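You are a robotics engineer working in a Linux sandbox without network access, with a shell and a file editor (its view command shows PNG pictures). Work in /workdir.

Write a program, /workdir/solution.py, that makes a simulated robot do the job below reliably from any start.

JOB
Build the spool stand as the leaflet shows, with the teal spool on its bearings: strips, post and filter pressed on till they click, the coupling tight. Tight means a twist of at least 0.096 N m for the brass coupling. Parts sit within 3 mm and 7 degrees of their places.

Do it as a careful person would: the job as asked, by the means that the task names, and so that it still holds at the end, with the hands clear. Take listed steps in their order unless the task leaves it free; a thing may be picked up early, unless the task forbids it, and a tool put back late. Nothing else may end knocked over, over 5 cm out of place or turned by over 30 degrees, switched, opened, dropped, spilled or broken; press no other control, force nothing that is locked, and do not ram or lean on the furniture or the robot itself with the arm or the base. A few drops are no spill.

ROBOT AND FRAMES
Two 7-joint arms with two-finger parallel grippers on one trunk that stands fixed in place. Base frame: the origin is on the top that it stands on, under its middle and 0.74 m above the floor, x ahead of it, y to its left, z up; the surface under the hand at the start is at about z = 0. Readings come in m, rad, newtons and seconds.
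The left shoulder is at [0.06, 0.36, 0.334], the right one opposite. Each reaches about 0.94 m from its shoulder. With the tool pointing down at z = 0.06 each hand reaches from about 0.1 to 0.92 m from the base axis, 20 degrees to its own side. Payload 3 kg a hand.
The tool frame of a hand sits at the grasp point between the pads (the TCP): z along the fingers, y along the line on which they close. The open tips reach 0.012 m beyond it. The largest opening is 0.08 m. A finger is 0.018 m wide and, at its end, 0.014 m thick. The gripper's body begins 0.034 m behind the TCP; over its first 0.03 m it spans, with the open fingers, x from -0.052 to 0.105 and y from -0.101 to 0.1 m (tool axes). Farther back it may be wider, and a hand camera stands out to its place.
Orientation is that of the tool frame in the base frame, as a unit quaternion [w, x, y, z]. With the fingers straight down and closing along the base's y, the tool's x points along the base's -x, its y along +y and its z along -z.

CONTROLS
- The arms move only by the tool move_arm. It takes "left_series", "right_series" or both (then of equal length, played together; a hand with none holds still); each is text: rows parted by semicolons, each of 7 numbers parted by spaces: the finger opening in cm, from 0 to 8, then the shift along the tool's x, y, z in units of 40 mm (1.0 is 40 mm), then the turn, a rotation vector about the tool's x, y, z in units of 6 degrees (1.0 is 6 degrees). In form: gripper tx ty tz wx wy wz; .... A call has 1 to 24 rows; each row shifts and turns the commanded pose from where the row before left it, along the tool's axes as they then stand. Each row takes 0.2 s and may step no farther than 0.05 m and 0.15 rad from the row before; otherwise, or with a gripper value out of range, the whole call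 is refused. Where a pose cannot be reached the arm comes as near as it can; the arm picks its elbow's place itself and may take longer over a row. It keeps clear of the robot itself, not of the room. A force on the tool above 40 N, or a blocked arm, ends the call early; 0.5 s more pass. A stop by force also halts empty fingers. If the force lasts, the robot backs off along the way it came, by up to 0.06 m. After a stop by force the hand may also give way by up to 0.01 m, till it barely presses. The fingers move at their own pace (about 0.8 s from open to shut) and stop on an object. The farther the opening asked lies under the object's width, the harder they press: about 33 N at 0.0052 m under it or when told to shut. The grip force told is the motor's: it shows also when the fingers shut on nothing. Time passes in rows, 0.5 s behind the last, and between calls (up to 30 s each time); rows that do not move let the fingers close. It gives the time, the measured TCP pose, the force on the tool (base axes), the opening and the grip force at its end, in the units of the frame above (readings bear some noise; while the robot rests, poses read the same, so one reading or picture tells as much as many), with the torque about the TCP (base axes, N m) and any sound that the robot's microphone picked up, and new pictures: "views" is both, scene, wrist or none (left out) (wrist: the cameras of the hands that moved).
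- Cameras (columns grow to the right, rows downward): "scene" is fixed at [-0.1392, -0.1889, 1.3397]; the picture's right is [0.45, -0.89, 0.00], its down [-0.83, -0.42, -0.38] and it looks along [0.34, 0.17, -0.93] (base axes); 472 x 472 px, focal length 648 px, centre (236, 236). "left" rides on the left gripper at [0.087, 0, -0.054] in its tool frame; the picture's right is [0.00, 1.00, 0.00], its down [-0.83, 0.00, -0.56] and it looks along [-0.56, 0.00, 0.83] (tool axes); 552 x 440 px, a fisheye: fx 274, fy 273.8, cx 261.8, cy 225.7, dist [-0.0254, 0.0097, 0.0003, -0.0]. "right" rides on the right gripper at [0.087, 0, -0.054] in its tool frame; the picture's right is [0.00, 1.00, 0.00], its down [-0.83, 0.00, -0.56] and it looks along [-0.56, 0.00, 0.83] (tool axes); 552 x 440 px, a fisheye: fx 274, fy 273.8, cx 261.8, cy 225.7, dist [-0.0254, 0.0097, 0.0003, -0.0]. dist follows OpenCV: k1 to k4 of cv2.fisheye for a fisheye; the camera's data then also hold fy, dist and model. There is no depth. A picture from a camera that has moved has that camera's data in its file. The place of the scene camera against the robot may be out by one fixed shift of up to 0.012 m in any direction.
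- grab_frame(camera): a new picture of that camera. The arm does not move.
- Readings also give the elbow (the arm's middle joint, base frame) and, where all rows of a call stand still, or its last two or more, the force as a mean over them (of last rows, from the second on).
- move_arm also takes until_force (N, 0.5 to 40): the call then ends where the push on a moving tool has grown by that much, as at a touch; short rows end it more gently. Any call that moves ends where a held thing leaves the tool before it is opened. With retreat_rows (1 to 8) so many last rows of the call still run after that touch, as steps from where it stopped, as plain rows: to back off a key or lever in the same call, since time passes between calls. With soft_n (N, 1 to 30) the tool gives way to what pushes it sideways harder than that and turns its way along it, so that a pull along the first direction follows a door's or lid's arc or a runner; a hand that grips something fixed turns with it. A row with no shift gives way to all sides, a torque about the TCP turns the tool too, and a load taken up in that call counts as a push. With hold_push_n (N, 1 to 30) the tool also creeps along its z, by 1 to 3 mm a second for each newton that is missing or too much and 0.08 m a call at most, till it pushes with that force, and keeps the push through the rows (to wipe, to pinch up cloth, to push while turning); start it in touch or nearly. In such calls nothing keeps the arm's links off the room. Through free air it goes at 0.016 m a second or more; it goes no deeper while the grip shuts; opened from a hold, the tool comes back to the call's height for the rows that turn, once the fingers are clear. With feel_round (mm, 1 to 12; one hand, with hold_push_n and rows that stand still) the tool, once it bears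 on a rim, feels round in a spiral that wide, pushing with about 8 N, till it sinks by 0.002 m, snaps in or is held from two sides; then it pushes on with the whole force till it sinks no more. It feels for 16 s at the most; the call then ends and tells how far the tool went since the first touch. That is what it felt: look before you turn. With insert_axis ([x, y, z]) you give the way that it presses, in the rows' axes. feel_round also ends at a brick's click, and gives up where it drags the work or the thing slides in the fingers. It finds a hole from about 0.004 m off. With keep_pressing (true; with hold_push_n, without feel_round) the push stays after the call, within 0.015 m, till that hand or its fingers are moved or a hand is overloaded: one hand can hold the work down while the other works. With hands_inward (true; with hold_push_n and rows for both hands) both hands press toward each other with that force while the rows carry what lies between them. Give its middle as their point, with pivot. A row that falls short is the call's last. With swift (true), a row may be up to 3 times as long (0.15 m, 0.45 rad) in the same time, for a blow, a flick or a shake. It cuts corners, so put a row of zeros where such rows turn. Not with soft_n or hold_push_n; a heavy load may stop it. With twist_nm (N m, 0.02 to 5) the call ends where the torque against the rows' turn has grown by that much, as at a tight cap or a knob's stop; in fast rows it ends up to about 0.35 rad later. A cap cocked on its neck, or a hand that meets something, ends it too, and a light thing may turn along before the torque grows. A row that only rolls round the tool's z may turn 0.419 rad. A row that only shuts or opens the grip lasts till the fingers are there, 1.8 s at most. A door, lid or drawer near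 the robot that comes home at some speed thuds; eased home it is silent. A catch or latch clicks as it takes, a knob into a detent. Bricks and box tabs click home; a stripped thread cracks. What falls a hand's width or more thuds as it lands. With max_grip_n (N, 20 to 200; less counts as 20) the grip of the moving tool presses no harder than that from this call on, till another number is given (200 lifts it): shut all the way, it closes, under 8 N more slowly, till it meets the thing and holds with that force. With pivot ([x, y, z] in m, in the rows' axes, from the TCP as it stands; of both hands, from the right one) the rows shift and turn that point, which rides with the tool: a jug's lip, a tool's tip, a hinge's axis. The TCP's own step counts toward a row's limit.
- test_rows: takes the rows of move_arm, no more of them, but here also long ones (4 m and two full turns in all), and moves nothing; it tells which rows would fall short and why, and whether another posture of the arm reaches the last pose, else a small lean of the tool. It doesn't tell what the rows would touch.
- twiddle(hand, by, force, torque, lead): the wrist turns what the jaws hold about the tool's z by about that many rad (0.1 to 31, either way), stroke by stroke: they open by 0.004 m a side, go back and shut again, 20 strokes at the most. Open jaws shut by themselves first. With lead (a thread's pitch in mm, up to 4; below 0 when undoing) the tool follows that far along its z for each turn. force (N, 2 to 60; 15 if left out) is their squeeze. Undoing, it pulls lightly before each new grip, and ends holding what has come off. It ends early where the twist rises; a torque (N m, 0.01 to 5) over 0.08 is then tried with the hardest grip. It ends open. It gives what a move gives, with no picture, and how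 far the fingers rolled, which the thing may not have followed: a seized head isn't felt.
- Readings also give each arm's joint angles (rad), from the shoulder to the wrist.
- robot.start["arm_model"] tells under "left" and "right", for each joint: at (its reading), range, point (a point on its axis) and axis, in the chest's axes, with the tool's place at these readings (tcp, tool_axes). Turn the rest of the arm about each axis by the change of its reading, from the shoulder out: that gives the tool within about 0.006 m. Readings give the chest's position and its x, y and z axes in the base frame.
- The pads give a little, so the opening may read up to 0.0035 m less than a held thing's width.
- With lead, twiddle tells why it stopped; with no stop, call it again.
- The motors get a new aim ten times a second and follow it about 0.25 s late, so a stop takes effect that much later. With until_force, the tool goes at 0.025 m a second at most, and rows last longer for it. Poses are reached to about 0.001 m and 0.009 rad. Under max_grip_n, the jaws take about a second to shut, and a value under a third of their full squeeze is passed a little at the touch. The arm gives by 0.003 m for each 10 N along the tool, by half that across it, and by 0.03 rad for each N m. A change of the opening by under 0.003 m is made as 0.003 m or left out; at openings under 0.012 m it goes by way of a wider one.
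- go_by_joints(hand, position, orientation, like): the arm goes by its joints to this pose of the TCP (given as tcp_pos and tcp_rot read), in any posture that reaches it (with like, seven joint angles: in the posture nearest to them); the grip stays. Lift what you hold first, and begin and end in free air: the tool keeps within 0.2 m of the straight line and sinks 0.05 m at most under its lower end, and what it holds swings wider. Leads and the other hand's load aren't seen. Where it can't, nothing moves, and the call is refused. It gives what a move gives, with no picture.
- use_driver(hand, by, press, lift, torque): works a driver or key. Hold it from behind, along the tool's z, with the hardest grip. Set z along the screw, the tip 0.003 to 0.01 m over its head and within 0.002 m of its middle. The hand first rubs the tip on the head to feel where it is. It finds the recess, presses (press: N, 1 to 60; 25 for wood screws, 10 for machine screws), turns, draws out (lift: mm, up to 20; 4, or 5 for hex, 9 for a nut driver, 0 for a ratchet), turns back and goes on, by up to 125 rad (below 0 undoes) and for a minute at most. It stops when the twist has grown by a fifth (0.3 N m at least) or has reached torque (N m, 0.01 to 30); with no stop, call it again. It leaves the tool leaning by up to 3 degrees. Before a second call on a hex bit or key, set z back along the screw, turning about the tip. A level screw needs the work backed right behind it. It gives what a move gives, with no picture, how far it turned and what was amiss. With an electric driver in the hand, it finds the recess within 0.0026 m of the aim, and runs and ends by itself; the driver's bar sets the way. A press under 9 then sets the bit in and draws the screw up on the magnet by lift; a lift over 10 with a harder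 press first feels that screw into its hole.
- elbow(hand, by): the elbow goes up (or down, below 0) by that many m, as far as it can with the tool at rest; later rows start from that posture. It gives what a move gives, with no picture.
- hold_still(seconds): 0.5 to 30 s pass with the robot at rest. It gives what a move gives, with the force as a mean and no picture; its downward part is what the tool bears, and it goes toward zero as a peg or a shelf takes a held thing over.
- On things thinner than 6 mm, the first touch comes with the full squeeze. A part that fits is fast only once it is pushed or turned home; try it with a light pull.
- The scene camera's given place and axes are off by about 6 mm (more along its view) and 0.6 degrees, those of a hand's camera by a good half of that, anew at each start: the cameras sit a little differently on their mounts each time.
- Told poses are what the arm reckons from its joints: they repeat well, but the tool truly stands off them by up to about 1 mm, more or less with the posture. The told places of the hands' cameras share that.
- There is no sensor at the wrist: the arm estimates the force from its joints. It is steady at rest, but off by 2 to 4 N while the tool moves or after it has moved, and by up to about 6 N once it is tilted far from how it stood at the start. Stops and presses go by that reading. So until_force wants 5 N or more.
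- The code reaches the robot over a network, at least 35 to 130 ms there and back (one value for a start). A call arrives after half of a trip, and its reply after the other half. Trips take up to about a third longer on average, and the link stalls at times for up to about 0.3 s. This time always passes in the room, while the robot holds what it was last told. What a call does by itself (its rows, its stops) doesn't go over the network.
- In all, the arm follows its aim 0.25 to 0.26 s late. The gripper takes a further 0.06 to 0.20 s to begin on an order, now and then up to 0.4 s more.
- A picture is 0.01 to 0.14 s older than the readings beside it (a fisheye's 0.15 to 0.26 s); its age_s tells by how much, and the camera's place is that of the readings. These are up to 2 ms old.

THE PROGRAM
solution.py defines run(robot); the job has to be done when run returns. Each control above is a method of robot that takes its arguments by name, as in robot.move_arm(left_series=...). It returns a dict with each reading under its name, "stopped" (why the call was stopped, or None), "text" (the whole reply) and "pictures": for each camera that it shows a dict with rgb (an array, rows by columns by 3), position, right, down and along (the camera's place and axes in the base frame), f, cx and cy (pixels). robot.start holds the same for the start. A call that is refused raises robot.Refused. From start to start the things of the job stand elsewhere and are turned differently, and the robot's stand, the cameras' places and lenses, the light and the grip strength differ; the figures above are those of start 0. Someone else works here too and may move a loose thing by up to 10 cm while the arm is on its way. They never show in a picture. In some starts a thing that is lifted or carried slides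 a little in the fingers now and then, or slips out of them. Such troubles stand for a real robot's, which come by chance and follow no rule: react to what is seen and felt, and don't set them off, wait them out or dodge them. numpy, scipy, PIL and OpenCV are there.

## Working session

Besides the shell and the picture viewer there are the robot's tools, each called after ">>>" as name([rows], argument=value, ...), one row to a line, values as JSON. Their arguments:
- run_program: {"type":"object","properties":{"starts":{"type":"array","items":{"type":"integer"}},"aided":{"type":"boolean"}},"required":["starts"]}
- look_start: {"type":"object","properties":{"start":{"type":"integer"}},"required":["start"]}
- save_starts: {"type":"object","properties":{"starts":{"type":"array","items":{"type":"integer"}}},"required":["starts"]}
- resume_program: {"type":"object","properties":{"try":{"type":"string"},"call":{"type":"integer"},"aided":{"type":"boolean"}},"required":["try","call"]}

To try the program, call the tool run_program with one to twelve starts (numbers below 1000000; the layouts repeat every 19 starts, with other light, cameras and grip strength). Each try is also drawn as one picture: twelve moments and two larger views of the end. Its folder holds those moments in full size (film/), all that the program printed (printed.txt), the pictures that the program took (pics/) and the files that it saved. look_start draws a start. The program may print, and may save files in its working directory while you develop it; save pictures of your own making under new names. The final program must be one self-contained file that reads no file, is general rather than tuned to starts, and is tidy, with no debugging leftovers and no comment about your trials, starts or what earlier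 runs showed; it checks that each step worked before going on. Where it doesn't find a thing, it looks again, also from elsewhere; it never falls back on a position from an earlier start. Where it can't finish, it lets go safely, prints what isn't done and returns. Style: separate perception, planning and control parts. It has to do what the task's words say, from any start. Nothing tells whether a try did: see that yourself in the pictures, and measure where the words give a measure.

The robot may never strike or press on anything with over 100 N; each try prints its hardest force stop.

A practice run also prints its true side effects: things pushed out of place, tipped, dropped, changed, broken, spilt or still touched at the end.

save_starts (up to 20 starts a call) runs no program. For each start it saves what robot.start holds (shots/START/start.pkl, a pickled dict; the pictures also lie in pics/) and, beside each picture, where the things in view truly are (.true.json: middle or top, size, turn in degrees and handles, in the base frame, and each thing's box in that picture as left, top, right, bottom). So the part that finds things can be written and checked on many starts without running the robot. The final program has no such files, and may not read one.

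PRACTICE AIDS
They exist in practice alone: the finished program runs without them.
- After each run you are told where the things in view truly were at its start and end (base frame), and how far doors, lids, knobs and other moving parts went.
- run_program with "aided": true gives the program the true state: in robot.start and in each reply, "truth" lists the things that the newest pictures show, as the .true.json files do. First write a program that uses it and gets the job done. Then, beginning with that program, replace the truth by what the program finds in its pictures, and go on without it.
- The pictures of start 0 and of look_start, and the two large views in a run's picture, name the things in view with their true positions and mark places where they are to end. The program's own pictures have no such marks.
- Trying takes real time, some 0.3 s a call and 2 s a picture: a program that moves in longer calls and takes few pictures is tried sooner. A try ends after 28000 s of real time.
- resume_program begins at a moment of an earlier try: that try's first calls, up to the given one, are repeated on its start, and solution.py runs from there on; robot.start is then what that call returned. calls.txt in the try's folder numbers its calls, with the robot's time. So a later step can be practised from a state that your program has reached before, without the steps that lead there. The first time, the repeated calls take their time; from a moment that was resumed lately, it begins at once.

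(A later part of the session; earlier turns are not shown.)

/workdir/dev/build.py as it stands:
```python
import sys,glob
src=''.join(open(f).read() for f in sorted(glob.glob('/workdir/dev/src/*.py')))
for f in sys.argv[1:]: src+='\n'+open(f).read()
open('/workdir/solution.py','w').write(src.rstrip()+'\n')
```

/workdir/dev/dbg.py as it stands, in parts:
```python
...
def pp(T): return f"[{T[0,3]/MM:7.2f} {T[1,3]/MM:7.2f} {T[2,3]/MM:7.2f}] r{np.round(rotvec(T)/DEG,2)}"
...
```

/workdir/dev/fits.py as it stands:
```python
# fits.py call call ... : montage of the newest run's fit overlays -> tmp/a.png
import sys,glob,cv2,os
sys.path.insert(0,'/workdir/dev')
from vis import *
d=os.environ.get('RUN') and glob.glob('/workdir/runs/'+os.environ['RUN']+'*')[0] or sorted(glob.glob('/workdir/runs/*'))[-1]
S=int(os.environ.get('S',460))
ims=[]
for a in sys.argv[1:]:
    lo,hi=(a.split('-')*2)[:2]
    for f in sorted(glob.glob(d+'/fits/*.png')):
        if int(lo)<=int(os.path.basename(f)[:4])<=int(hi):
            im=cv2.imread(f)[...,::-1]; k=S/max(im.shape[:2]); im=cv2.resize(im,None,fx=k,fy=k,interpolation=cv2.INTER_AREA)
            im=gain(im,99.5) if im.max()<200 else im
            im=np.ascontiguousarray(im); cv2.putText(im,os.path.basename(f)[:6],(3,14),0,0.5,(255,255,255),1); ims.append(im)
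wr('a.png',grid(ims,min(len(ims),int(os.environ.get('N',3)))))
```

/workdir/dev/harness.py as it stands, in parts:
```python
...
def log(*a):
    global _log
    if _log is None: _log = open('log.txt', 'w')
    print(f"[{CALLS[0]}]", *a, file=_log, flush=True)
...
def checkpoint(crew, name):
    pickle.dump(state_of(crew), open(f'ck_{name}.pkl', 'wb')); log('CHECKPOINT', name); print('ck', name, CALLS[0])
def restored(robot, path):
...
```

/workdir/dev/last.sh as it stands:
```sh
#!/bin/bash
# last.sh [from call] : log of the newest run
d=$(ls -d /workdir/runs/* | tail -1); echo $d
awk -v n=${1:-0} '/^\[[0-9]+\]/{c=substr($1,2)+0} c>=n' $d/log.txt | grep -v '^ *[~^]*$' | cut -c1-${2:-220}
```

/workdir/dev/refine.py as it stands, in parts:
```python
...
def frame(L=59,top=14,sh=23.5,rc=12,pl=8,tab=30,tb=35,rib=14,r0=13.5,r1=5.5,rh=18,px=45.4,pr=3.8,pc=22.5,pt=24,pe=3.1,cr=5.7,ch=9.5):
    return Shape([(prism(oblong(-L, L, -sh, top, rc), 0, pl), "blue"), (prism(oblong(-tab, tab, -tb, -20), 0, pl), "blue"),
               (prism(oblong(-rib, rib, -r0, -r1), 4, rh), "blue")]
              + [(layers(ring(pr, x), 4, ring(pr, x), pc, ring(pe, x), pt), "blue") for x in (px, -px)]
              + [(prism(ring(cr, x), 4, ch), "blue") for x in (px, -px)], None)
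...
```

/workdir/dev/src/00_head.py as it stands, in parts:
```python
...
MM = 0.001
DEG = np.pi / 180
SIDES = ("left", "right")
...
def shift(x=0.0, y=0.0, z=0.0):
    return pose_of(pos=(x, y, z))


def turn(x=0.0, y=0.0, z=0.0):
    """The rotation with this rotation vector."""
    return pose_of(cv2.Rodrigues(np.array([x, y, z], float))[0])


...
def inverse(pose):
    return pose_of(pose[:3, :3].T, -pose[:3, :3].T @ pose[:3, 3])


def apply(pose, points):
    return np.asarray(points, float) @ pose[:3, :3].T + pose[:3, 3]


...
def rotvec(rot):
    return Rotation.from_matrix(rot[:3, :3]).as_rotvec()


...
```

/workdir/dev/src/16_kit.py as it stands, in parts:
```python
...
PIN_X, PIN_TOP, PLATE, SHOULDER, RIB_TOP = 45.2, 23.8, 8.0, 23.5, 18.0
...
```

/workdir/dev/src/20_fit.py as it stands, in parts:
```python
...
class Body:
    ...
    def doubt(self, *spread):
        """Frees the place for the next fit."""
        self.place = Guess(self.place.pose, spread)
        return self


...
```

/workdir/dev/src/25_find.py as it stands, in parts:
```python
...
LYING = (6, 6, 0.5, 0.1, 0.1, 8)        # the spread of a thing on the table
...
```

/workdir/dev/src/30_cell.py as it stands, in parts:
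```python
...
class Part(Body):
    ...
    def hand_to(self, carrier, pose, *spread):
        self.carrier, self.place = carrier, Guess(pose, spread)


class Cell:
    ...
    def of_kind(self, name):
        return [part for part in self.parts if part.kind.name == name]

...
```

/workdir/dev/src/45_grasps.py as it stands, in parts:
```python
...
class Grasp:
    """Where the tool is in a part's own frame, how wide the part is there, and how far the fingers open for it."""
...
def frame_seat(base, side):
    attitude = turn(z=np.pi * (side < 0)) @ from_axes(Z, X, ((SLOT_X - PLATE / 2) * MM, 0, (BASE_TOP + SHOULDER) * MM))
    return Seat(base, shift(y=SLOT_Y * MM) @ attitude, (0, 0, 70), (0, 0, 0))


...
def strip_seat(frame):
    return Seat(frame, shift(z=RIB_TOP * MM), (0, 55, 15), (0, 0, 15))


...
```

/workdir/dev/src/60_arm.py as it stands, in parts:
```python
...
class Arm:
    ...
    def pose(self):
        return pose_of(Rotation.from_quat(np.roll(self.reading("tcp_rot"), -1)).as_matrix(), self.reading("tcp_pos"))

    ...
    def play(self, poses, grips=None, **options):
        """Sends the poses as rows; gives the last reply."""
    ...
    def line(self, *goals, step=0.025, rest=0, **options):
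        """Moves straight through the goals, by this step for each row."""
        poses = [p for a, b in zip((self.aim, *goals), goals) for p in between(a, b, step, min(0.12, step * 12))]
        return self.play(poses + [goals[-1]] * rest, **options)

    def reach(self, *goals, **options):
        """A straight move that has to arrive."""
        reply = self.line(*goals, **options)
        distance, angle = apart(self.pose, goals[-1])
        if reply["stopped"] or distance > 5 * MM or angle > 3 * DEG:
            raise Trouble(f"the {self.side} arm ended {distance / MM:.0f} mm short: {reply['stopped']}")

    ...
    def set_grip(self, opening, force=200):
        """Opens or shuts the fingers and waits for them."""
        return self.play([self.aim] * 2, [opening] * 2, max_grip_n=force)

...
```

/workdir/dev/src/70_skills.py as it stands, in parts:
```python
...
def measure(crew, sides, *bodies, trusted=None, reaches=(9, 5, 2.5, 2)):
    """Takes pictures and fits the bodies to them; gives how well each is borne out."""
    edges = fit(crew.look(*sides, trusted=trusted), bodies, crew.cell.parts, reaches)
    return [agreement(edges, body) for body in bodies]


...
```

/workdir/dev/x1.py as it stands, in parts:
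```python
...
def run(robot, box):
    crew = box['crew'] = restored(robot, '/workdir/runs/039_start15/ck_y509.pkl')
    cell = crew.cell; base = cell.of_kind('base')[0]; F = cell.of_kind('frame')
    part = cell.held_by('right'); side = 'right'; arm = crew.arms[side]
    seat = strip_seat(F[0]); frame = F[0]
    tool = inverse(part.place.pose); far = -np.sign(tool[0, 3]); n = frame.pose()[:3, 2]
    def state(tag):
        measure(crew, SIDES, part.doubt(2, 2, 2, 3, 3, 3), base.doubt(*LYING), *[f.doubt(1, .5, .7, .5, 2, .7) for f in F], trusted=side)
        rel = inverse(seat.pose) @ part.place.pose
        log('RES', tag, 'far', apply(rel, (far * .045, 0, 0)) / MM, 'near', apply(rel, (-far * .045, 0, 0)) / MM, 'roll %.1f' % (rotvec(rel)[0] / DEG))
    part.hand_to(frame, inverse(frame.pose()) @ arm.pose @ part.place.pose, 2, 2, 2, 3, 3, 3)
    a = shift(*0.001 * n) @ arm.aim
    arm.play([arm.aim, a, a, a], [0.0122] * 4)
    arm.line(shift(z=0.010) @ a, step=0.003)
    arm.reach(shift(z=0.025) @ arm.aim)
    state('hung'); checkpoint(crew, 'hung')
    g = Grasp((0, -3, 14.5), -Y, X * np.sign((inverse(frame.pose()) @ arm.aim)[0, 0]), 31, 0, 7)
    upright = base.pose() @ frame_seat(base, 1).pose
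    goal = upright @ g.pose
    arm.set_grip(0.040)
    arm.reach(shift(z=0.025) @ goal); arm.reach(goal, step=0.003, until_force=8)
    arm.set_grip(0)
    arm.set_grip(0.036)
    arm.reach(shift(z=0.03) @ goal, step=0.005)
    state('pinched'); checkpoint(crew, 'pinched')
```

>>> resume_program(try="039_start15", call=509)

```text
start 15: the program ran to its end; ended at 630 s after 15 calls; force stops 0; side effects: none; picture: runs/040_start15/film.png
truly, at the start (base frame, m): white stand base middle [0.246, 0.004, 0.007], turned 96.0 degrees; blue side frame middle [0.435, -0.091, 0.012], turned -44.0 degrees; blue side frame middle [0.308, 0.157, 0.012], turned -87.0 degrees; ball bearing middle [0.189, -0.129, 0.015], turned -73.0 degrees; ball bearing middle [0.229, -0.117, 0.015], turned -73.0 degrees; ball bearing middle [0.27, -0.105, 0.015], turned -73.0 degrees; ball bearing middle [0.31, -0.093, 0.015], turned -73.0 degrees; teal filament spool middle [0.333, -0.261, 0.084], turned -10.0 degrees; yellow cover strip middle [0.381, 0.131, 0.005], turned -88.0 degrees; yellow cover strip middle [0.467, 0.1, 0.005], turned -76.0 degrees; blue guide post middle [0.238, 0.302, 0.01], turned -96.0 degrees; brass coupling middle [0.461, 0.241, 0.009], turned 46.0 degrees; pink dust filter middle [0.23, 0.144, 0.011], turned 8.0 degrees; leaflet middle [0.62, -0.055, 0.133], turned -91.0 degrees; blue radio module middle [0.425, -0.395, 0.007], turned -90.0 degrees; green motor driver middle [0.415, -0.45, 0.011], turned -90.0 degrees
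truly, at the end (base frame, m): white stand base middle [0.246, 0.001, 0.007], turned 95.0 degrees; blue side frame middle [0.274, -0.022, 0.027], turned 5.0 degrees; blue side frame middle [0.27, 0.028, 0.027], turned -175.0 degrees; ball bearing middle [0.319, -0.026, 0.037], turned -180.0 degrees; ball bearing middle [0.229, -0.031, 0.037], turned 179.0 degrees; ball bearing middle [0.225, 0.027, 0.037], turned -2.0 degrees; ball bearing middle [0.314, 0.034, 0.037], turned -177.0 degrees; teal filament spool middle [0.333, -0.261, 0.084], turned -10.0 degrees; yellow cover strip middle [0.268, 0.042, 0.033], turned 8.0 degrees; yellow cover strip middle [0.467, 0.1, 0.005], turned -76.0 degrees; blue guide post middle [0.238, 0.302, 0.01], turned -96.0 degrees; brass coupling middle [0.461, 0.241, 0.009], turned 46.0 degrees; pink dust filter middle [0.23, 0.144, 0.011], turned 8.0 degrees; grey bearing holder middle [0.249, -0.111, 0.008], turned -73.0 degrees; leaflet middle [0.62, -0.055, 0.133], turned -91.0 degrees; grey spool chock middle [0.333, -0.261, 0.011], turned -100.0 degrees
ck hung 515
ck pinched 524
```

```bash
cd /workdir; bash dev/last.sh 484; N=2 S=560 python3 dev/fits.py 509-540
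```

```text
/workdir/runs/040_start15
[510]   t=609.2 move r [291.3  49.4  59.4] F [-0.6 -0.2  0.4] w11.9 g0   
[511]   t=610.6 move r [291.5  49.4  69.3] F [-0.3  0.1  0.4] w11.9 g0   
[512]   t=613.4 move r [291.3  49.7  94.1] F [-2.4 -0.1 -0.3] w11.9 g0   
[515]    fit strip 0.89 n183 [ 0.34 -3.19  1.96]mm [-3.41  2.04  3.2 ]deg
[515]    fit base 0.75 n198 [ 0.31 -3.43 -0.11]mm [-0.03 -0.01 -1.49]deg
[515]    fit frame 0.72 n164 [ 2.57 -0.09 -0.44]mm [-0.07  4.3  -0.11]deg
[515]    fit frame 0.72 n190 [-0.06 -0.22 -0.02]mm [-0.08 -0.1   0.09]deg
[515]    tools l[-0.13  0.38 -0.1 ]mm [ 0.    0.04 -0.  ]deg
[515] RES hung far [45.087 -1.092  1.466] near [-44.535  -5.971   8.112] roll -1.5
[515] CHECKPOINT hung
[516]   t=616.4 move r [291.5  49.7  93.9] F [-2.5 -0.1 -0.2] w40.0 g0 {'max_grip_n': 200}  
[517]   t=617.4 move r [269.5  30.2  71. ] F [-2.3  1.3  0.3] w40.0 g0   
[518]   t=619.8 move r [269.5  30.8  45.7] F [-1.3 -0.1  2.3] w40.0 g0 {'until_force': 8}  
[519]   t=625.6 move r [269.5  30.9  45.9] F [-1.5  1.   3. ] w29.5 g37 {'max_grip_n': 200}  
[520]   t=626.8 move r [269.6  31.   45.8] F [-1.5 -0.7  3.1] w35.6 g0 {'max_grip_n': 200}  
[521]   t=628.6 move r [269.8  30.7  75.6] F [-1.   0.8  1. ] w35.6 g0   
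[524]    fit strip 0.78 n177 [ 0.14 -0.66 -1.79]mm [-0.05 -0.31  3.02]deg
[524]    fit base 0.85 n230 [-0.32 -0.63  0.09]mm [-0.   -0.03 -0.2 ]deg
[524]    fit frame 0.85 n179 [-0.    0.01 -0.06]mm [-0.17  0.49  0.06]deg
[524]    fit frame 0.71 n156 [ 0.22 -0.09  0.25]mm [-0.05  0.31  0.09]deg
[524]    tools l[-0.22  0.66  0.1 ]mm [0.01 0.08 0.05]deg
[524] RES pinched far [45.053  0.598 -0.082] near [-44.222  -8.988   6.089] roll -1.6
[524] CHECKPOINT pinched
```

View /workdir/tmp/a.png

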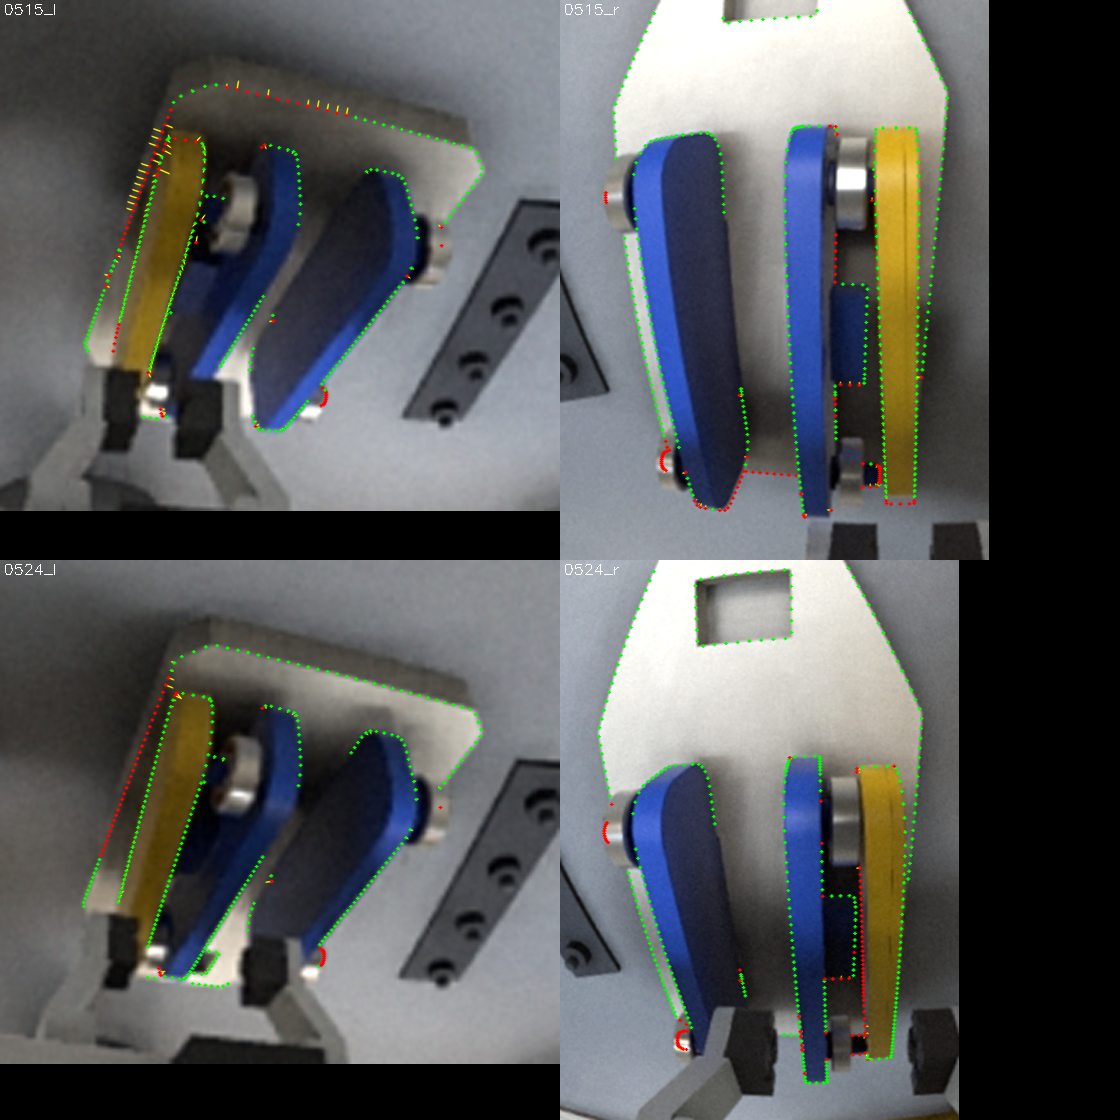

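```bash
cd /workdir; grep -E '^\[(50[0-9])\]' runs/039_start15/log.txt | grep -v fit | cut -c1-150; sed -n '505,512p' runs/040_start15/calls.txt | cut -c1-420
```

```text
[500]   t=600.1 move r [291.3  54.9  59.6] F [-0.3  1.5  1.7] w7.9 g38   
[501]   t=600.9 move r [291.8  53.4  59.2] F [0.7 1.  0.8] w7.9 g38   
[502]   t=602.7 move r [292.6  48.9  58.5] F [-0.6 -0.2  1. ] w7.9 g38   
[505]    tools l[0.11 0.91 0.26]mm [0.02 0.02 0.02]deg
[505] RES 0.3 -0.4 in far [45.148 -0.574  4.086] near [-44.851  -0.442   3.655] roll 0.2 frame [  -0.08    1.27   -0.93] r[-1.07 -0.07 -0.01] base [ 0
[506]   t=605.7 move r [291.9  48.3  59.3] F [0.8 1.2 0.2] w7.9 g38   
[509]    tools l[0.11 0.81 0.32]mm [0.02 0.01 0.01]deg
[509] RES 0.3 -0.4 yaw far [44.97  -0.372  1.482] near [-44.969  -0.528   4.779] roll 2.0 frame [  -0.05    1.42   -1.21] r[-2.17  0.11  0.12] base [0
[509] CHECKPOINT y509
505 604.0 s grab_frame
506 605.7 s move_arm
507 606.8 s hold_still
508 606.9 s grab_frame
509 607.0 s grab_frame
510 609.2 s move_arm
511 610.6 s move_arm
512 613.4 s move_arm
```

```bash
cd /workdir; python3 - <<'E'
s=open('dev/x1.py').read()
s=s.replace("""    a = shift(*0.001 * n) @ arm.aim
    arm.play([arm.aim, a, a, a], [0.0122] * 4)
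""","""    a = arm.aim
    arm.set_grip(0.013); state('opened')
""")
open('dev/x1.py','w').write(s)
E
python3 dev/build.py dev/harness.py dev/xlib.py dev/x1.py
```

```text
(no output)
```

>>> resume_program(try="039_start15", call=509)

```text
start 15: the program ran to its end; ended at 631 s after 18 calls; force stops 0; side effects: none; picture: runs/041_start15/film.png
truly, at the start (base frame, m): white stand base middle [0.246, 0.004, 0.007], turned 96.0 degrees; blue side frame middle [0.435, -0.091, 0.012], turned -44.0 degrees; blue side frame middle [0.308, 0.157, 0.012], turned -87.0 degrees; ball bearing middle [0.189, -0.129, 0.015], turned -73.0 degrees; ball bearing middle [0.229, -0.117, 0.015], turned -73.0 degrees; ball bearing middle [0.27, -0.105, 0.015], turned -73.0 degrees; ball bearing middle [0.31, -0.093, 0.015], turned -73.0 degrees; teal filament spool middle [0.333, -0.261, 0.084], turned -10.0 degrees; yellow cover strip middle [0.381, 0.131, 0.005], turned -88.0 degrees; yellow cover strip middle [0.467, 0.1, 0.005], turned -76.0 degrees; blue guide post middle [0.238, 0.302, 0.01], turned -96.0 degrees; brass coupling middle [0.461, 0.241, 0.009], turned 46.0 degrees; pink dust filter middle [0.23, 0.144, 0.011], turned 8.0 degrees; leaflet middle [0.62, -0.055, 0.133], turned -91.0 degrees; blue radio module middle [0.425, -0.395, 0.007], turned -90.0 degrees; green motor driver middle [0.415, -0.45, 0.011], turned -90.0 degrees
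truly, at the end (base frame, m): white stand base middle [0.246, 0.001, 0.007], turned 94.0 degrees; blue side frame middle [0.274, -0.022, 0.027], turned 4.0 degrees; blue side frame middle [0.27, 0.028, 0.027], turned -176.0 degrees; ball bearing middle [0.319, -0.024, 0.037], turned 180.0 degrees; ball bearing middle [0.229, -0.032, 0.037], turned 179.0 degrees; ball bearing middle [0.225, 0.027, 0.037], turned -2.0 degrees; ball bearing middle [0.314, 0.034, 0.037], turned -177.0 degrees; teal filament spool middle [0.333, -0.261, 0.084], turned -10.0 degrees; yellow cover strip middle [0.268, 0.042, 0.033], turned 8.0 degrees; yellow cover strip middle [0.467, 0.1, 0.005], turned -76.0 degrees; blue guide post middle [0.238, 0.302, 0.01], turned -96.0 degrees; brass coupling middle [0.461, 0.241, 0.009], turned 46.0 degrees; pink dust filter middle [0.23, 0.144, 0.011], turned 8.0 degrees; grey bearing holder middle [0.249, -0.111, 0.008], turned -73.0 degrees; leaflet middle [0.62, -0.055, 0.133], turned -91.0 degrees; grey spool chock middle [0.333, -0.261, 0.011], turned -100.0 degrees
ck hung 518
ck pinched 527
```

```bash
cd /workdir; bash dev/last.sh 484 | grep -v tools
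```

```text
/workdir/runs/041_start15
[510]   t=608.6 move r [292.   48.3  59.4] F [ 0.9  0.3 -0.3] w13.0 g0 {'max_grip_n': 200}  
[513]    fit strip 0.86 n133 [ 0.19 -3.31  1.59]mm [-2.51  1.85  3.15]deg
[513]    fit base 0.66 n123 [ 0.2 -3.2 -0. ]mm [-0.03  0.02 -1.42]deg
[513]    fit frame 0.87 n109 [ 1.31 -0.01 -0.47]mm [-0.02  3.47 -0.17]deg
[513]    fit frame 0.74 n156 [-0.17 -0.03  0.04]mm [ 0.08 -0.12 -0.07]deg
[513] RES opened far [45.018 -1.215  1.567] near [-44.627  -6.095   7.882] roll -0.6
[514]   t=611.6 move r [292.2  48.2  69. ] F [-1.  -0.2 -0.3] w13.0 g0   
[515]   t=614.4 move r [291.8  48.4  94.3] F [-1.5 -0.1  1.7] w13.0 g0   
[518]    fit strip 0.86 n184 [ 0.34 -0.72 -0.89]mm [ 0.97 -0.46  2.48]deg
[518]    fit base 0.68 n201 [ 0.02 -0.1  -0.07]mm [-0.01 -0.   -0.05]deg
[518]    fit frame 0.84 n149 [ 1.36 -0.08  0.05]mm [-0.03  0.49  0.01]deg
[518]    fit frame 0.73 n190 [ 0.08 -0.08 -0.13]mm [ 0.02  0.01 -0.01]deg
[518] RES hung far [45.234  0.055  1.093] near [-44.161  -8.805   6.576] roll 0.3
[518] CHECKPOINT hung
[519]   t=617.5 move r [291.8  48.4  94. ] F [-1.8  0.2  1.9] w40.0 g0 {'max_grip_n': 200}  
[520]   t=618.5 move r [269.5  30.6  70.7] F [-1.9 -0.3  1.9] w40.0 g0   
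[521]   t=620.9 move r [269.3  31.5  45.9] F [-2.   1.2  2.5] w40.0 g0 {'until_force': 8}  
[522]   t=626.7 move r [269.2  31.5  46.1] F [-1.6  1.9  2.6] w29.5 g38 {'max_grip_n': 200}  
[523]   t=627.9 move r [269.2  31.3  45.9] F [-0.4  0.9  2.7] w35.6 g0 {'max_grip_n': 200}  
[524]   t=629.7 move r [269.1  30.4  76. ] F [-0.7 -0.6  0.8] w35.6 g0   
[527]    fit strip 0.96 n186 [-0.13 -0.61 -0.99]mm [-1.19  0.05  0.13]deg
[527]    fit base 0.85 n223 [-0.36 -0.52  0.16]mm [-0.   -0.02 -0.26]deg
[527]    fit frame 0.83 n175 [ 0.14  0.   -0.09]mm [-0.2  -0.19  0.19]deg
[527]    fit frame 0.68 n163 [ 0.34 -0.12  0.41]mm [-0.05 -0.03  0.13]deg
[527] RES pinched far [45.091 -0.513 -0.022] near [-44.279  -9.455   5.721] roll -0.9
[527] CHECKPOINT pinched
```

```bash
cd /workdir; sed -i 's/arm.set_grip(0.013); state/arm.set_grip(0.0096); state/' dev/x1.py
python3 dev/build.py dev/harness.py dev/xlib.py dev/x1.py
```

```text
(no output)
```

>>> resume_program(try="039_start15", call=509)

```text
start 15: the program ran to its end; ended at 632 s after 18 calls; force stops 0; side effects: none; picture: runs/042_start15/film.png
truly, at the start (base frame, m): white stand base middle [0.246, 0.004, 0.007], turned 96.0 degrees; blue side frame middle [0.435, -0.091, 0.012], turned -44.0 degrees; blue side frame middle [0.308, 0.157, 0.012], turned -87.0 degrees; ball bearing middle [0.189, -0.129, 0.015], turned -73.0 degrees; ball bearing middle [0.229, -0.117, 0.015], turned -73.0 degrees; ball bearing middle [0.27, -0.105, 0.015], turned -73.0 degrees; ball bearing middle [0.31, -0.093, 0.015], turned -73.0 degrees; teal filament spool middle [0.333, -0.261, 0.084], turned -10.0 degrees; yellow cover strip middle [0.381, 0.131, 0.005], turned -88.0 degrees; yellow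 cover strip middle [0.467, 0.1, 0.005], turned -76.0 degrees; blue guide post middle [0.238, 0.302, 0.01], turned -96.0 degrees; brass coupling middle [0.461, 0.241, 0.009], turned 46.0 degrees; pink dust filter middle [0.23, 0.144, 0.011], turned 8.0 degrees; leaflet middle [0.62, -0.055, 0.133], turned -91.0 degrees; blue radio module middle [0.425, -0.395, 0.007], turned -90.0 degrees; green motor driver middle [0.415, -0.45, 0.011], turned -90.0 degrees
truly, at the end (base frame, m): white stand base middle [0.246, 0.001, 0.007], turned 95.0 degrees; blue side frame middle [0.274, -0.022, 0.027], turned 5.0 degrees; blue side frame middle [0.27, 0.028, 0.027], turned -175.0 degrees; ball bearing middle [0.319, -0.025, 0.037], turned -180.0 degrees; ball bearing middle [0.23, -0.032, 0.037], turned 179.0 degrees; ball bearing middle [0.225, 0.027, 0.037], turned 1.0 degrees; ball bearing middle [0.314, 0.034, 0.037], turned -177.0 degrees; teal filament spool middle [0.333, -0.261, 0.084], turned -10.0 degrees; yellow cover strip middle [0.268, 0.042, 0.033], turned 8.0 degrees; yellow cover strip middle [0.467, 0.1, 0.005], turned -76.0 degrees; blue guide post middle [0.238, 0.302, 0.01], turned -96.0 degrees; brass coupling middle [0.461, 0.241, 0.009], turned 46.0 degrees; pink dust filter middle [0.23, 0.144, 0.011], turned 8.0 degrees; grey bearing holder middle [0.249, -0.111, 0.008], turned -73.0 degrees; leaflet middle [0.62, -0.055, 0.133], turned -91.0 degrees; grey spool chock middle [0.333, -0.261, 0.011], turned -100.0 degrees
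ck hung 518
ck pinched 527
```

```bash
cd /workdir; bash dev/last.sh 484 | grep -v tools | head -22
```

```text
/workdir/runs/042_start15
[510]   t=608.9 move r [292.   48.4  59.4] F [ 0.9  0.3 -0.4] w9.7 g0 {'max_grip_n': 200}  
[513]    fit strip 0.92 n112 [ 0.22 -3.27  1.35]mm [-3.45  1.25  3.31]deg
[513]    fit base 0.67 n116 [ 0.25 -3.23  0.01]mm [-0.04  0.01 -1.38]deg
[513]    fit frame 0.85 n110 [ 2.39 -0.04 -0.63]mm [-0.07  4.25 -0.23]deg
[513]    fit frame 0.75 n156 [-0.12  0.    0.15]mm [ 0.04  0.01 -0.12]deg
[513] RES opened far [45.064 -1.084  1.777] near [-44.63   -6.165   7.19 ] roll -1.5
[514]   t=611.9 move r [292.2  48.3  68.9] F [-1.3 -0.4 -0.2] w9.7 g0   
[515]   t=614.9 move r [291.5  48.3  93.7] F [-0.6 -0.4  0.9] w9.7 g0   
[518]    fit strip 0.93 n182 [ 0.23 -0.62 -0.12]mm [-0.19  0.03  2.04]deg
[518]    fit base 0.68 n198 [0.14 0.08 0.04]mm [-0.   -0.01 -0.09]deg
[518]    fit frame 0.83 n150 [ 0.3  -0.15  0.25]mm [-0.04 -0.29  0.08]deg
[518]    fit frame 0.72 n191 [ 0.12 -0.24 -0.07]mm [-0.01 -0.05  0.07]deg
[518] RES hung far [45.176 -0.12   1.626] near [-44.277  -8.369   7.108] roll -1.8
[518] CHECKPOINT hung
[519]   t=618.1 move r [292.1  48.6  94. ] F [-0.7 -0.7  0.2] w39.6 g0 {'max_grip_n': 200}  
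[520]   t=619.1 move r [269.5  30.9  70.7] F [-0.1  0.2  0.9] w39.6 g0   
[521]   t=621.5 move r [269.3  31.3  45.7] F [-0.8  0.   2.2] w39.6 g0 {'until_force': 8}  
[522]   t=627.3 move r [269.4  31.5  45.9] F [-0.9  0.8  2.6] w29.5 g38 {'max_grip_n': 200}  
[523]   t=628.5 move r [269.4  31.5  45.9] F [-0.8  0.2  2.1] w35.6 g0 {'max_grip_n': 200}  
[524]   t=630.5 move r [269.6  30.4  75.5] F [ 0.   0.5 -0.7] w35.6 g0   
[527]    fit strip 0.78 n178 [-0.05 -0.18 -1.3 ]mm [0.06 0.47 0.74]deg
```

```bash
cd /workdir
cat > dev/x1.py <<'E'
@guarded
def run(robot, box):
    crew = box['crew'] = restored(robot, '/workdir/runs/038_start15/ck_hung.pkl')
    cell = crew.cell; base = cell.of_kind('base')[0]; F = cell.of_kind('frame')
    side = 'right'; arm = crew.arms[side]; frame = F[0]; seat = strip_seat(frame)
    part = [p for p in cell.of_kind('strip') if p.carrier is frame][0]
    upright = frame_seat(base, 1).pose
    part.hand_to(base, upright @ shift(0, -0.0095, 0.025), 3, 3, 1, 2, 2, 2)
    def state(tag, *sp):
        measure(crew, SIDES, part.doubt(*(sp or (3, 3, 3, 3, 3, 3))), base.doubt(*LYING), *[f.doubt(1, .5, .7, .5, 2, .7) for f in F], trusted=side, reaches=(14, 9, 5, 2.5, 2))
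        rel = inverse(seat.at()) @ part.pose(); fp = inverse(upright) @ frame.place.pose
        log('RES', tag, '+', apply(rel, (.045, 0, 0)) / MM, '-', apply(rel, (-.045, 0, 0)) / MM, 'roll %.1f' % (rotvec(rel)[0] / DEG), 'frame', pp(fp), 'strip/base', pp(inverse(upright) @ part.place.pose))
    state('standing', 3, 3, 1, 2, 2, 2)
    sp = inverse(upright) @ part.place.pose; fp = inverse(upright) @ frame.place.pose
    cam = X * np.sign((inverse(frame.pose()) @ arm.aim)[0, 0]); opening = 41
    B = base.pose() @ upright
    def at(x, y, z, roll=-1):
        """outer pad against the strip's outer face, when the strip's inner face centre is at x, y, z (frame upright axes)"""
        return B @ shift(x * MM, y * MM, z * MM) @ turn(x=roll * DEG) @ Grasp((0, -2, 9 - opening / 2), -Y, cam, 27).pose
    x0, y0, z0 = sp[:3, 3] / MM
    arm.set_grip(opening * MM)
    arm.reach(at(x0, y0 + 35, z0 + 1.5)); arm.reach(at(x0, y0, z0 + 1.5), step=0.003, until_force=8)
    checkpoint(crew, 'low')
    top = fp[1, 3] / MM + 0.5
    touch = RIB_TOP + 5.6 - 0.7
    P = [at(x0, y0, touch - 0.5), at(fp[0, 3] / MM, top, touch - 3.5), at(fp[0, 3] / MM, top, touch - 9)]
    arm.line(*P, step=0.001)
    part.hand_to(base, upright @ shift(0, 0.001, 0.019))  if False else None
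    part.hand_to(base, upright @ shift(0, -0.002, 0.020), 3, 3, 3, 3, 3, 3)
    state('pushed'); checkpoint(crew, 'pushed')
E
python3 dev/build.py dev/harness.py dev/xlib.py dev/x1.py
```

```text
(no output)
```

>>> resume_program(try="038_start15", call=509)

```text
start 15: the program ran to its end; ended at 625 s after 10 calls; force stops 0; side effects: rs cheek is still touched; picture: runs/043_start15/film.png
truly, at the start (base frame, m): white stand base middle [0.246, 0.004, 0.007], turned 96.0 degrees; blue side frame middle [0.435, -0.091, 0.012], turned -44.0 degrees; blue side frame middle [0.308, 0.157, 0.012], turned -87.0 degrees; ball bearing middle [0.189, -0.129, 0.015], turned -73.0 degrees; ball bearing middle [0.229, -0.117, 0.015], turned -73.0 degrees; ball bearing middle [0.27, -0.105, 0.015], turned -73.0 degrees; ball bearing middle [0.31, -0.093, 0.015], turned -73.0 degrees; teal filament spool middle [0.333, -0.261, 0.084], turned -10.0 degrees; yellow cover strip middle [0.381, 0.131, 0.005], turned -88.0 degrees; yellow cover strip middle [0.467, 0.1, 0.005], turned -76.0 degrees; blue guide post middle [0.238, 0.302, 0.01], turned -96.0 degrees; brass coupling middle [0.461, 0.241, 0.009], turned 46.0 degrees; pink dust filter middle [0.23, 0.144, 0.011], turned 8.0 degrees; leaflet middle [0.62, -0.055, 0.133], turned -91.0 degrees; blue radio module middle [0.425, -0.395, 0.007], turned -90.0 degrees; green motor driver middle [0.415, -0.45, 0.011], turned -90.0 degrees
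truly, at the end (base frame, m): white stand base middle [0.247, -0.006, 0.007], turned 96.0 degrees; blue side frame middle [0.276, -0.028, 0.027], turned 6.0 degrees; blue side frame middle [0.27, 0.02, 0.028], turned -174.0 degrees; ball bearing middle [0.321, -0.029, 0.037], turned -179.0 degrees; ball bearing middle [0.231, -0.036, 0.037], turned -179.0 degrees; ball bearing middle [0.226, 0.017, 0.038], turned 12.0 degrees; ball bearing middle [0.315, 0.026, 0.038], turned -173.0 degrees; teal filament spool middle [0.333, -0.261, 0.084], turned -10.0 degrees; yellow cover strip middle [0.268, 0.036, 0.028], turned 6.0 degrees; yellow cover strip middle [0.467, 0.1, 0.005], turned -76.0 degrees; blue guide post middle [0.238, 0.302, 0.01], turned -96.0 degrees; brass coupling middle [0.461, 0.241, 0.009], turned 46.0 degrees; pink dust filter middle [0.23, 0.144, 0.011], turned 8.0 degrees; grey bearing holder middle [0.249, -0.111, 0.008], turned -73.0 degrees; leaflet middle [0.62, -0.055, 0.133], turned -91.0 degrees; grey spool chock middle [0.333, -0.261, 0.011], turned -100.0 degrees
ck low 515
ck pushed 519
```

```bash
cd /workdir; bash dev/last.sh 484 | grep -v tools | head -32;  N=2 S=500 python3 dev/fits.py 509-540
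```

```text
/workdir/runs/043_start15
[512]    fit strip 0.96 n166 [0.27 1.61 0.3 ]mm [ 0.11 -0.4  -1.03]deg
[512]    fit base 0.70 n197 [ 0.17 -0.17 -0.03]mm [ 0.01 -0.02  0.14]deg
[512]    fit frame 0.73 n187 [-0.21 -0.1   0.07]mm [-0.26  0.99  0.11]deg
[512]    fit frame 0.80 n204 [-0.   -0.09  0.04]mm [-0.05  0.1  -0.03]deg
[512] RES standing + [46.901 -8.715  7.89 ] - [-43.081  -9.51    6.317] roll -2.7 frame [  -0.24    0.92    0.55] r[ 2.29 -0.02 -0.35] strip/base [   1.61   -9.20   25.27] r[-0.4  -1.03  0.11]
[513]   t=614.3 move r [291.2  51.8  97.9] F [-1.5  1.2  0.5] w41.0 g0 {'max_grip_n': 200}  
[514]   t=615.4 move r [267.1  33.   72.7] F [-1.3  1.   1.9] w41.0 g0   
[515]   t=618.4 move r [267.4  32.9  37.6] F [-1.4  0.9  1.7] w41.0 g0 {'until_force': 8}  
[515] CHECKPOINT low
[516]   t=623.6 move r [271.6  20.2  48.8] F [-0.5  1.6  2.5] w41.0 g1   
[519]    fit strip 0.63 n115 [ 1.79 -2.74 -1.77]mm [ 0.15 -1.17  1.99]deg
[519]    fit base 0.36 n173 [ 0.06 -1.48  0.14]mm [ 0.01 -0.   -2.91]deg
[519]    fit frame 0.14 n160 [0.32 0.02 0.22]mm [ 0.04 -2.51 -0.28]deg
[519]    fit frame 0.45 n92 [-0.22 -0.09 -0.06]mm [-0.06 -1.16 -0.37]deg
[519] RES pushed + [42.58  -4.655  1.119] - [-47.345  -5.355   4.725] roll -0.9 frame [  -0.22    1.14    0.86] r[-0.22 -0.31 -0.31] strip/base [  -2.74   -3.77   21.79] r[-1.17  1.99  0.15]
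[519] CHECKPOINT pushed
```

View /workdir/tmp/a.png

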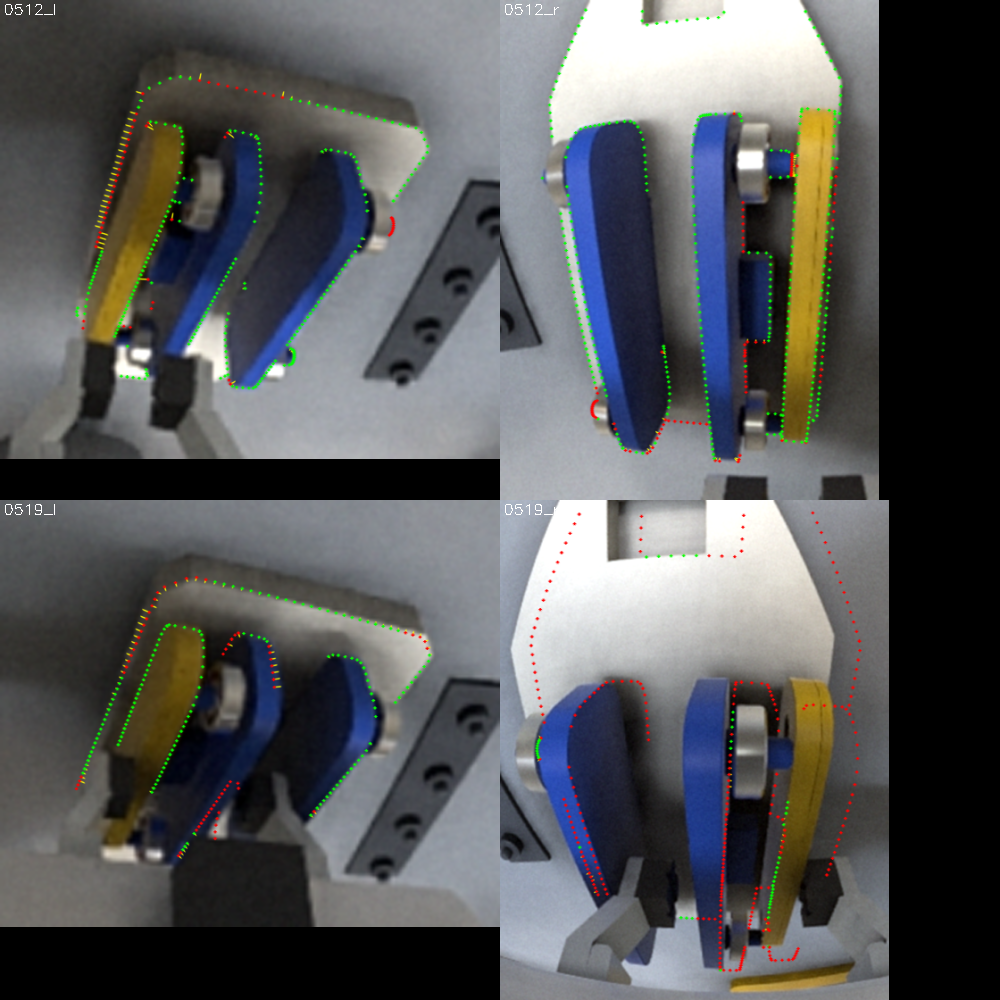

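```bash
cd /workdir; python3 - <<'E'
s=open('dev/x1.py').read()
a=s.index("    P = [at(x0"); 
s=s[:a]+'''    x1 = fp[0, 3] / MM
    arm.play([at(x0, y0, touch), at(x0, y0, touch - 3), at(x0, (y0 + top) / 2, touch - 7), at(x1, top, touch - 11), at(x1, top, touch - 14), at(x1, top, touch - 18)])
    base.place.pose = base.place.pose @ shift(-0.014)
    part.hand_to(base, upright @ shift(0, -0.002, 0.020), 3, 3, 3, 3, 3, 3)
    state('pushed'); checkpoint(crew, 'pushed')
'''
open('dev/x1.py','w').write(s)
E
python3 dev/build.py dev/harness.py dev/xlib.py dev/x1.py
```

```text
(no output)
```

>>> resume_program(try="038_start15", call=509)

```text
start 15: the program ran to its end; ended at 621 s after 10 calls; force stops 0; side effects: rs cheek is still touched; picture: runs/044_start15/film.png
truly, at the start (base frame, m): white stand base middle [0.246, 0.004, 0.007], turned 96.0 degrees; blue side frame middle [0.435, -0.091, 0.012], turned -44.0 degrees; blue side frame middle [0.308, 0.157, 0.012], turned -87.0 degrees; ball bearing middle [0.189, -0.129, 0.015], turned -73.0 degrees; ball bearing middle [0.229, -0.117, 0.015], turned -73.0 degrees; ball bearing middle [0.27, -0.105, 0.015], turned -73.0 degrees; ball bearing middle [0.31, -0.093, 0.015], turned -73.0 degrees; teal filament spool middle [0.333, -0.261, 0.084], turned -10.0 degrees; yellow cover strip middle [0.381, 0.131, 0.005], turned -88.0 degrees; yellow cover strip middle [0.467, 0.1, 0.005], turned -76.0 degrees; blue guide post middle [0.238, 0.302, 0.01], turned -96.0 degrees; brass coupling middle [0.461, 0.241, 0.009], turned 46.0 degrees; pink dust filter middle [0.23, 0.144, 0.011], turned 8.0 degrees; leaflet middle [0.62, -0.055, 0.133], turned -91.0 degrees; blue radio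 module middle [0.425, -0.395, 0.007], turned -90.0 degrees; green motor driver middle [0.415, -0.45, 0.011], turned -90.0 degrees
truly, at the end (base frame, m): white stand base middle [0.248, -0.014, 0.007], turned 94.0 degrees; blue side frame middle [0.276, -0.037, 0.027], turned 4.0 degrees; blue side frame middle [0.272, 0.012, 0.028], turned -176.0 degrees; ball bearing middle [0.321, -0.038, 0.037], turned 178.0 degrees; ball bearing middle [0.231, -0.043, 0.037], turned 179.0 degrees; ball bearing middle [0.227, 0.01, 0.038], turned 8.0 degrees; ball bearing middle [0.317, 0.016, 0.038], turned -175.0 degrees; teal filament spool middle [0.333, -0.261, 0.084], turned -10.0 degrees; yellow cover strip middle [0.269, 0.028, 0.028], turned 4.0 degrees; yellow cover strip middle [0.467, 0.1, 0.005], turned -76.0 degrees; blue guide post middle [0.238, 0.302, 0.01], turned -96.0 degrees; brass coupling middle [0.461, 0.241, 0.009], turned 46.0 degrees; pink dust filter middle [0.23, 0.144, 0.011], turned 8.0 degrees; grey bearing holder middle [0.249, -0.111, 0.008], turned -73.0 degrees; leaflet middle [0.62, -0.055, 0.133], turned -91.0 degrees; grey spool chock middle [0.333, -0.261, 0.011], turned -100.0 degrees
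ck low 515
ck pushed 519
```

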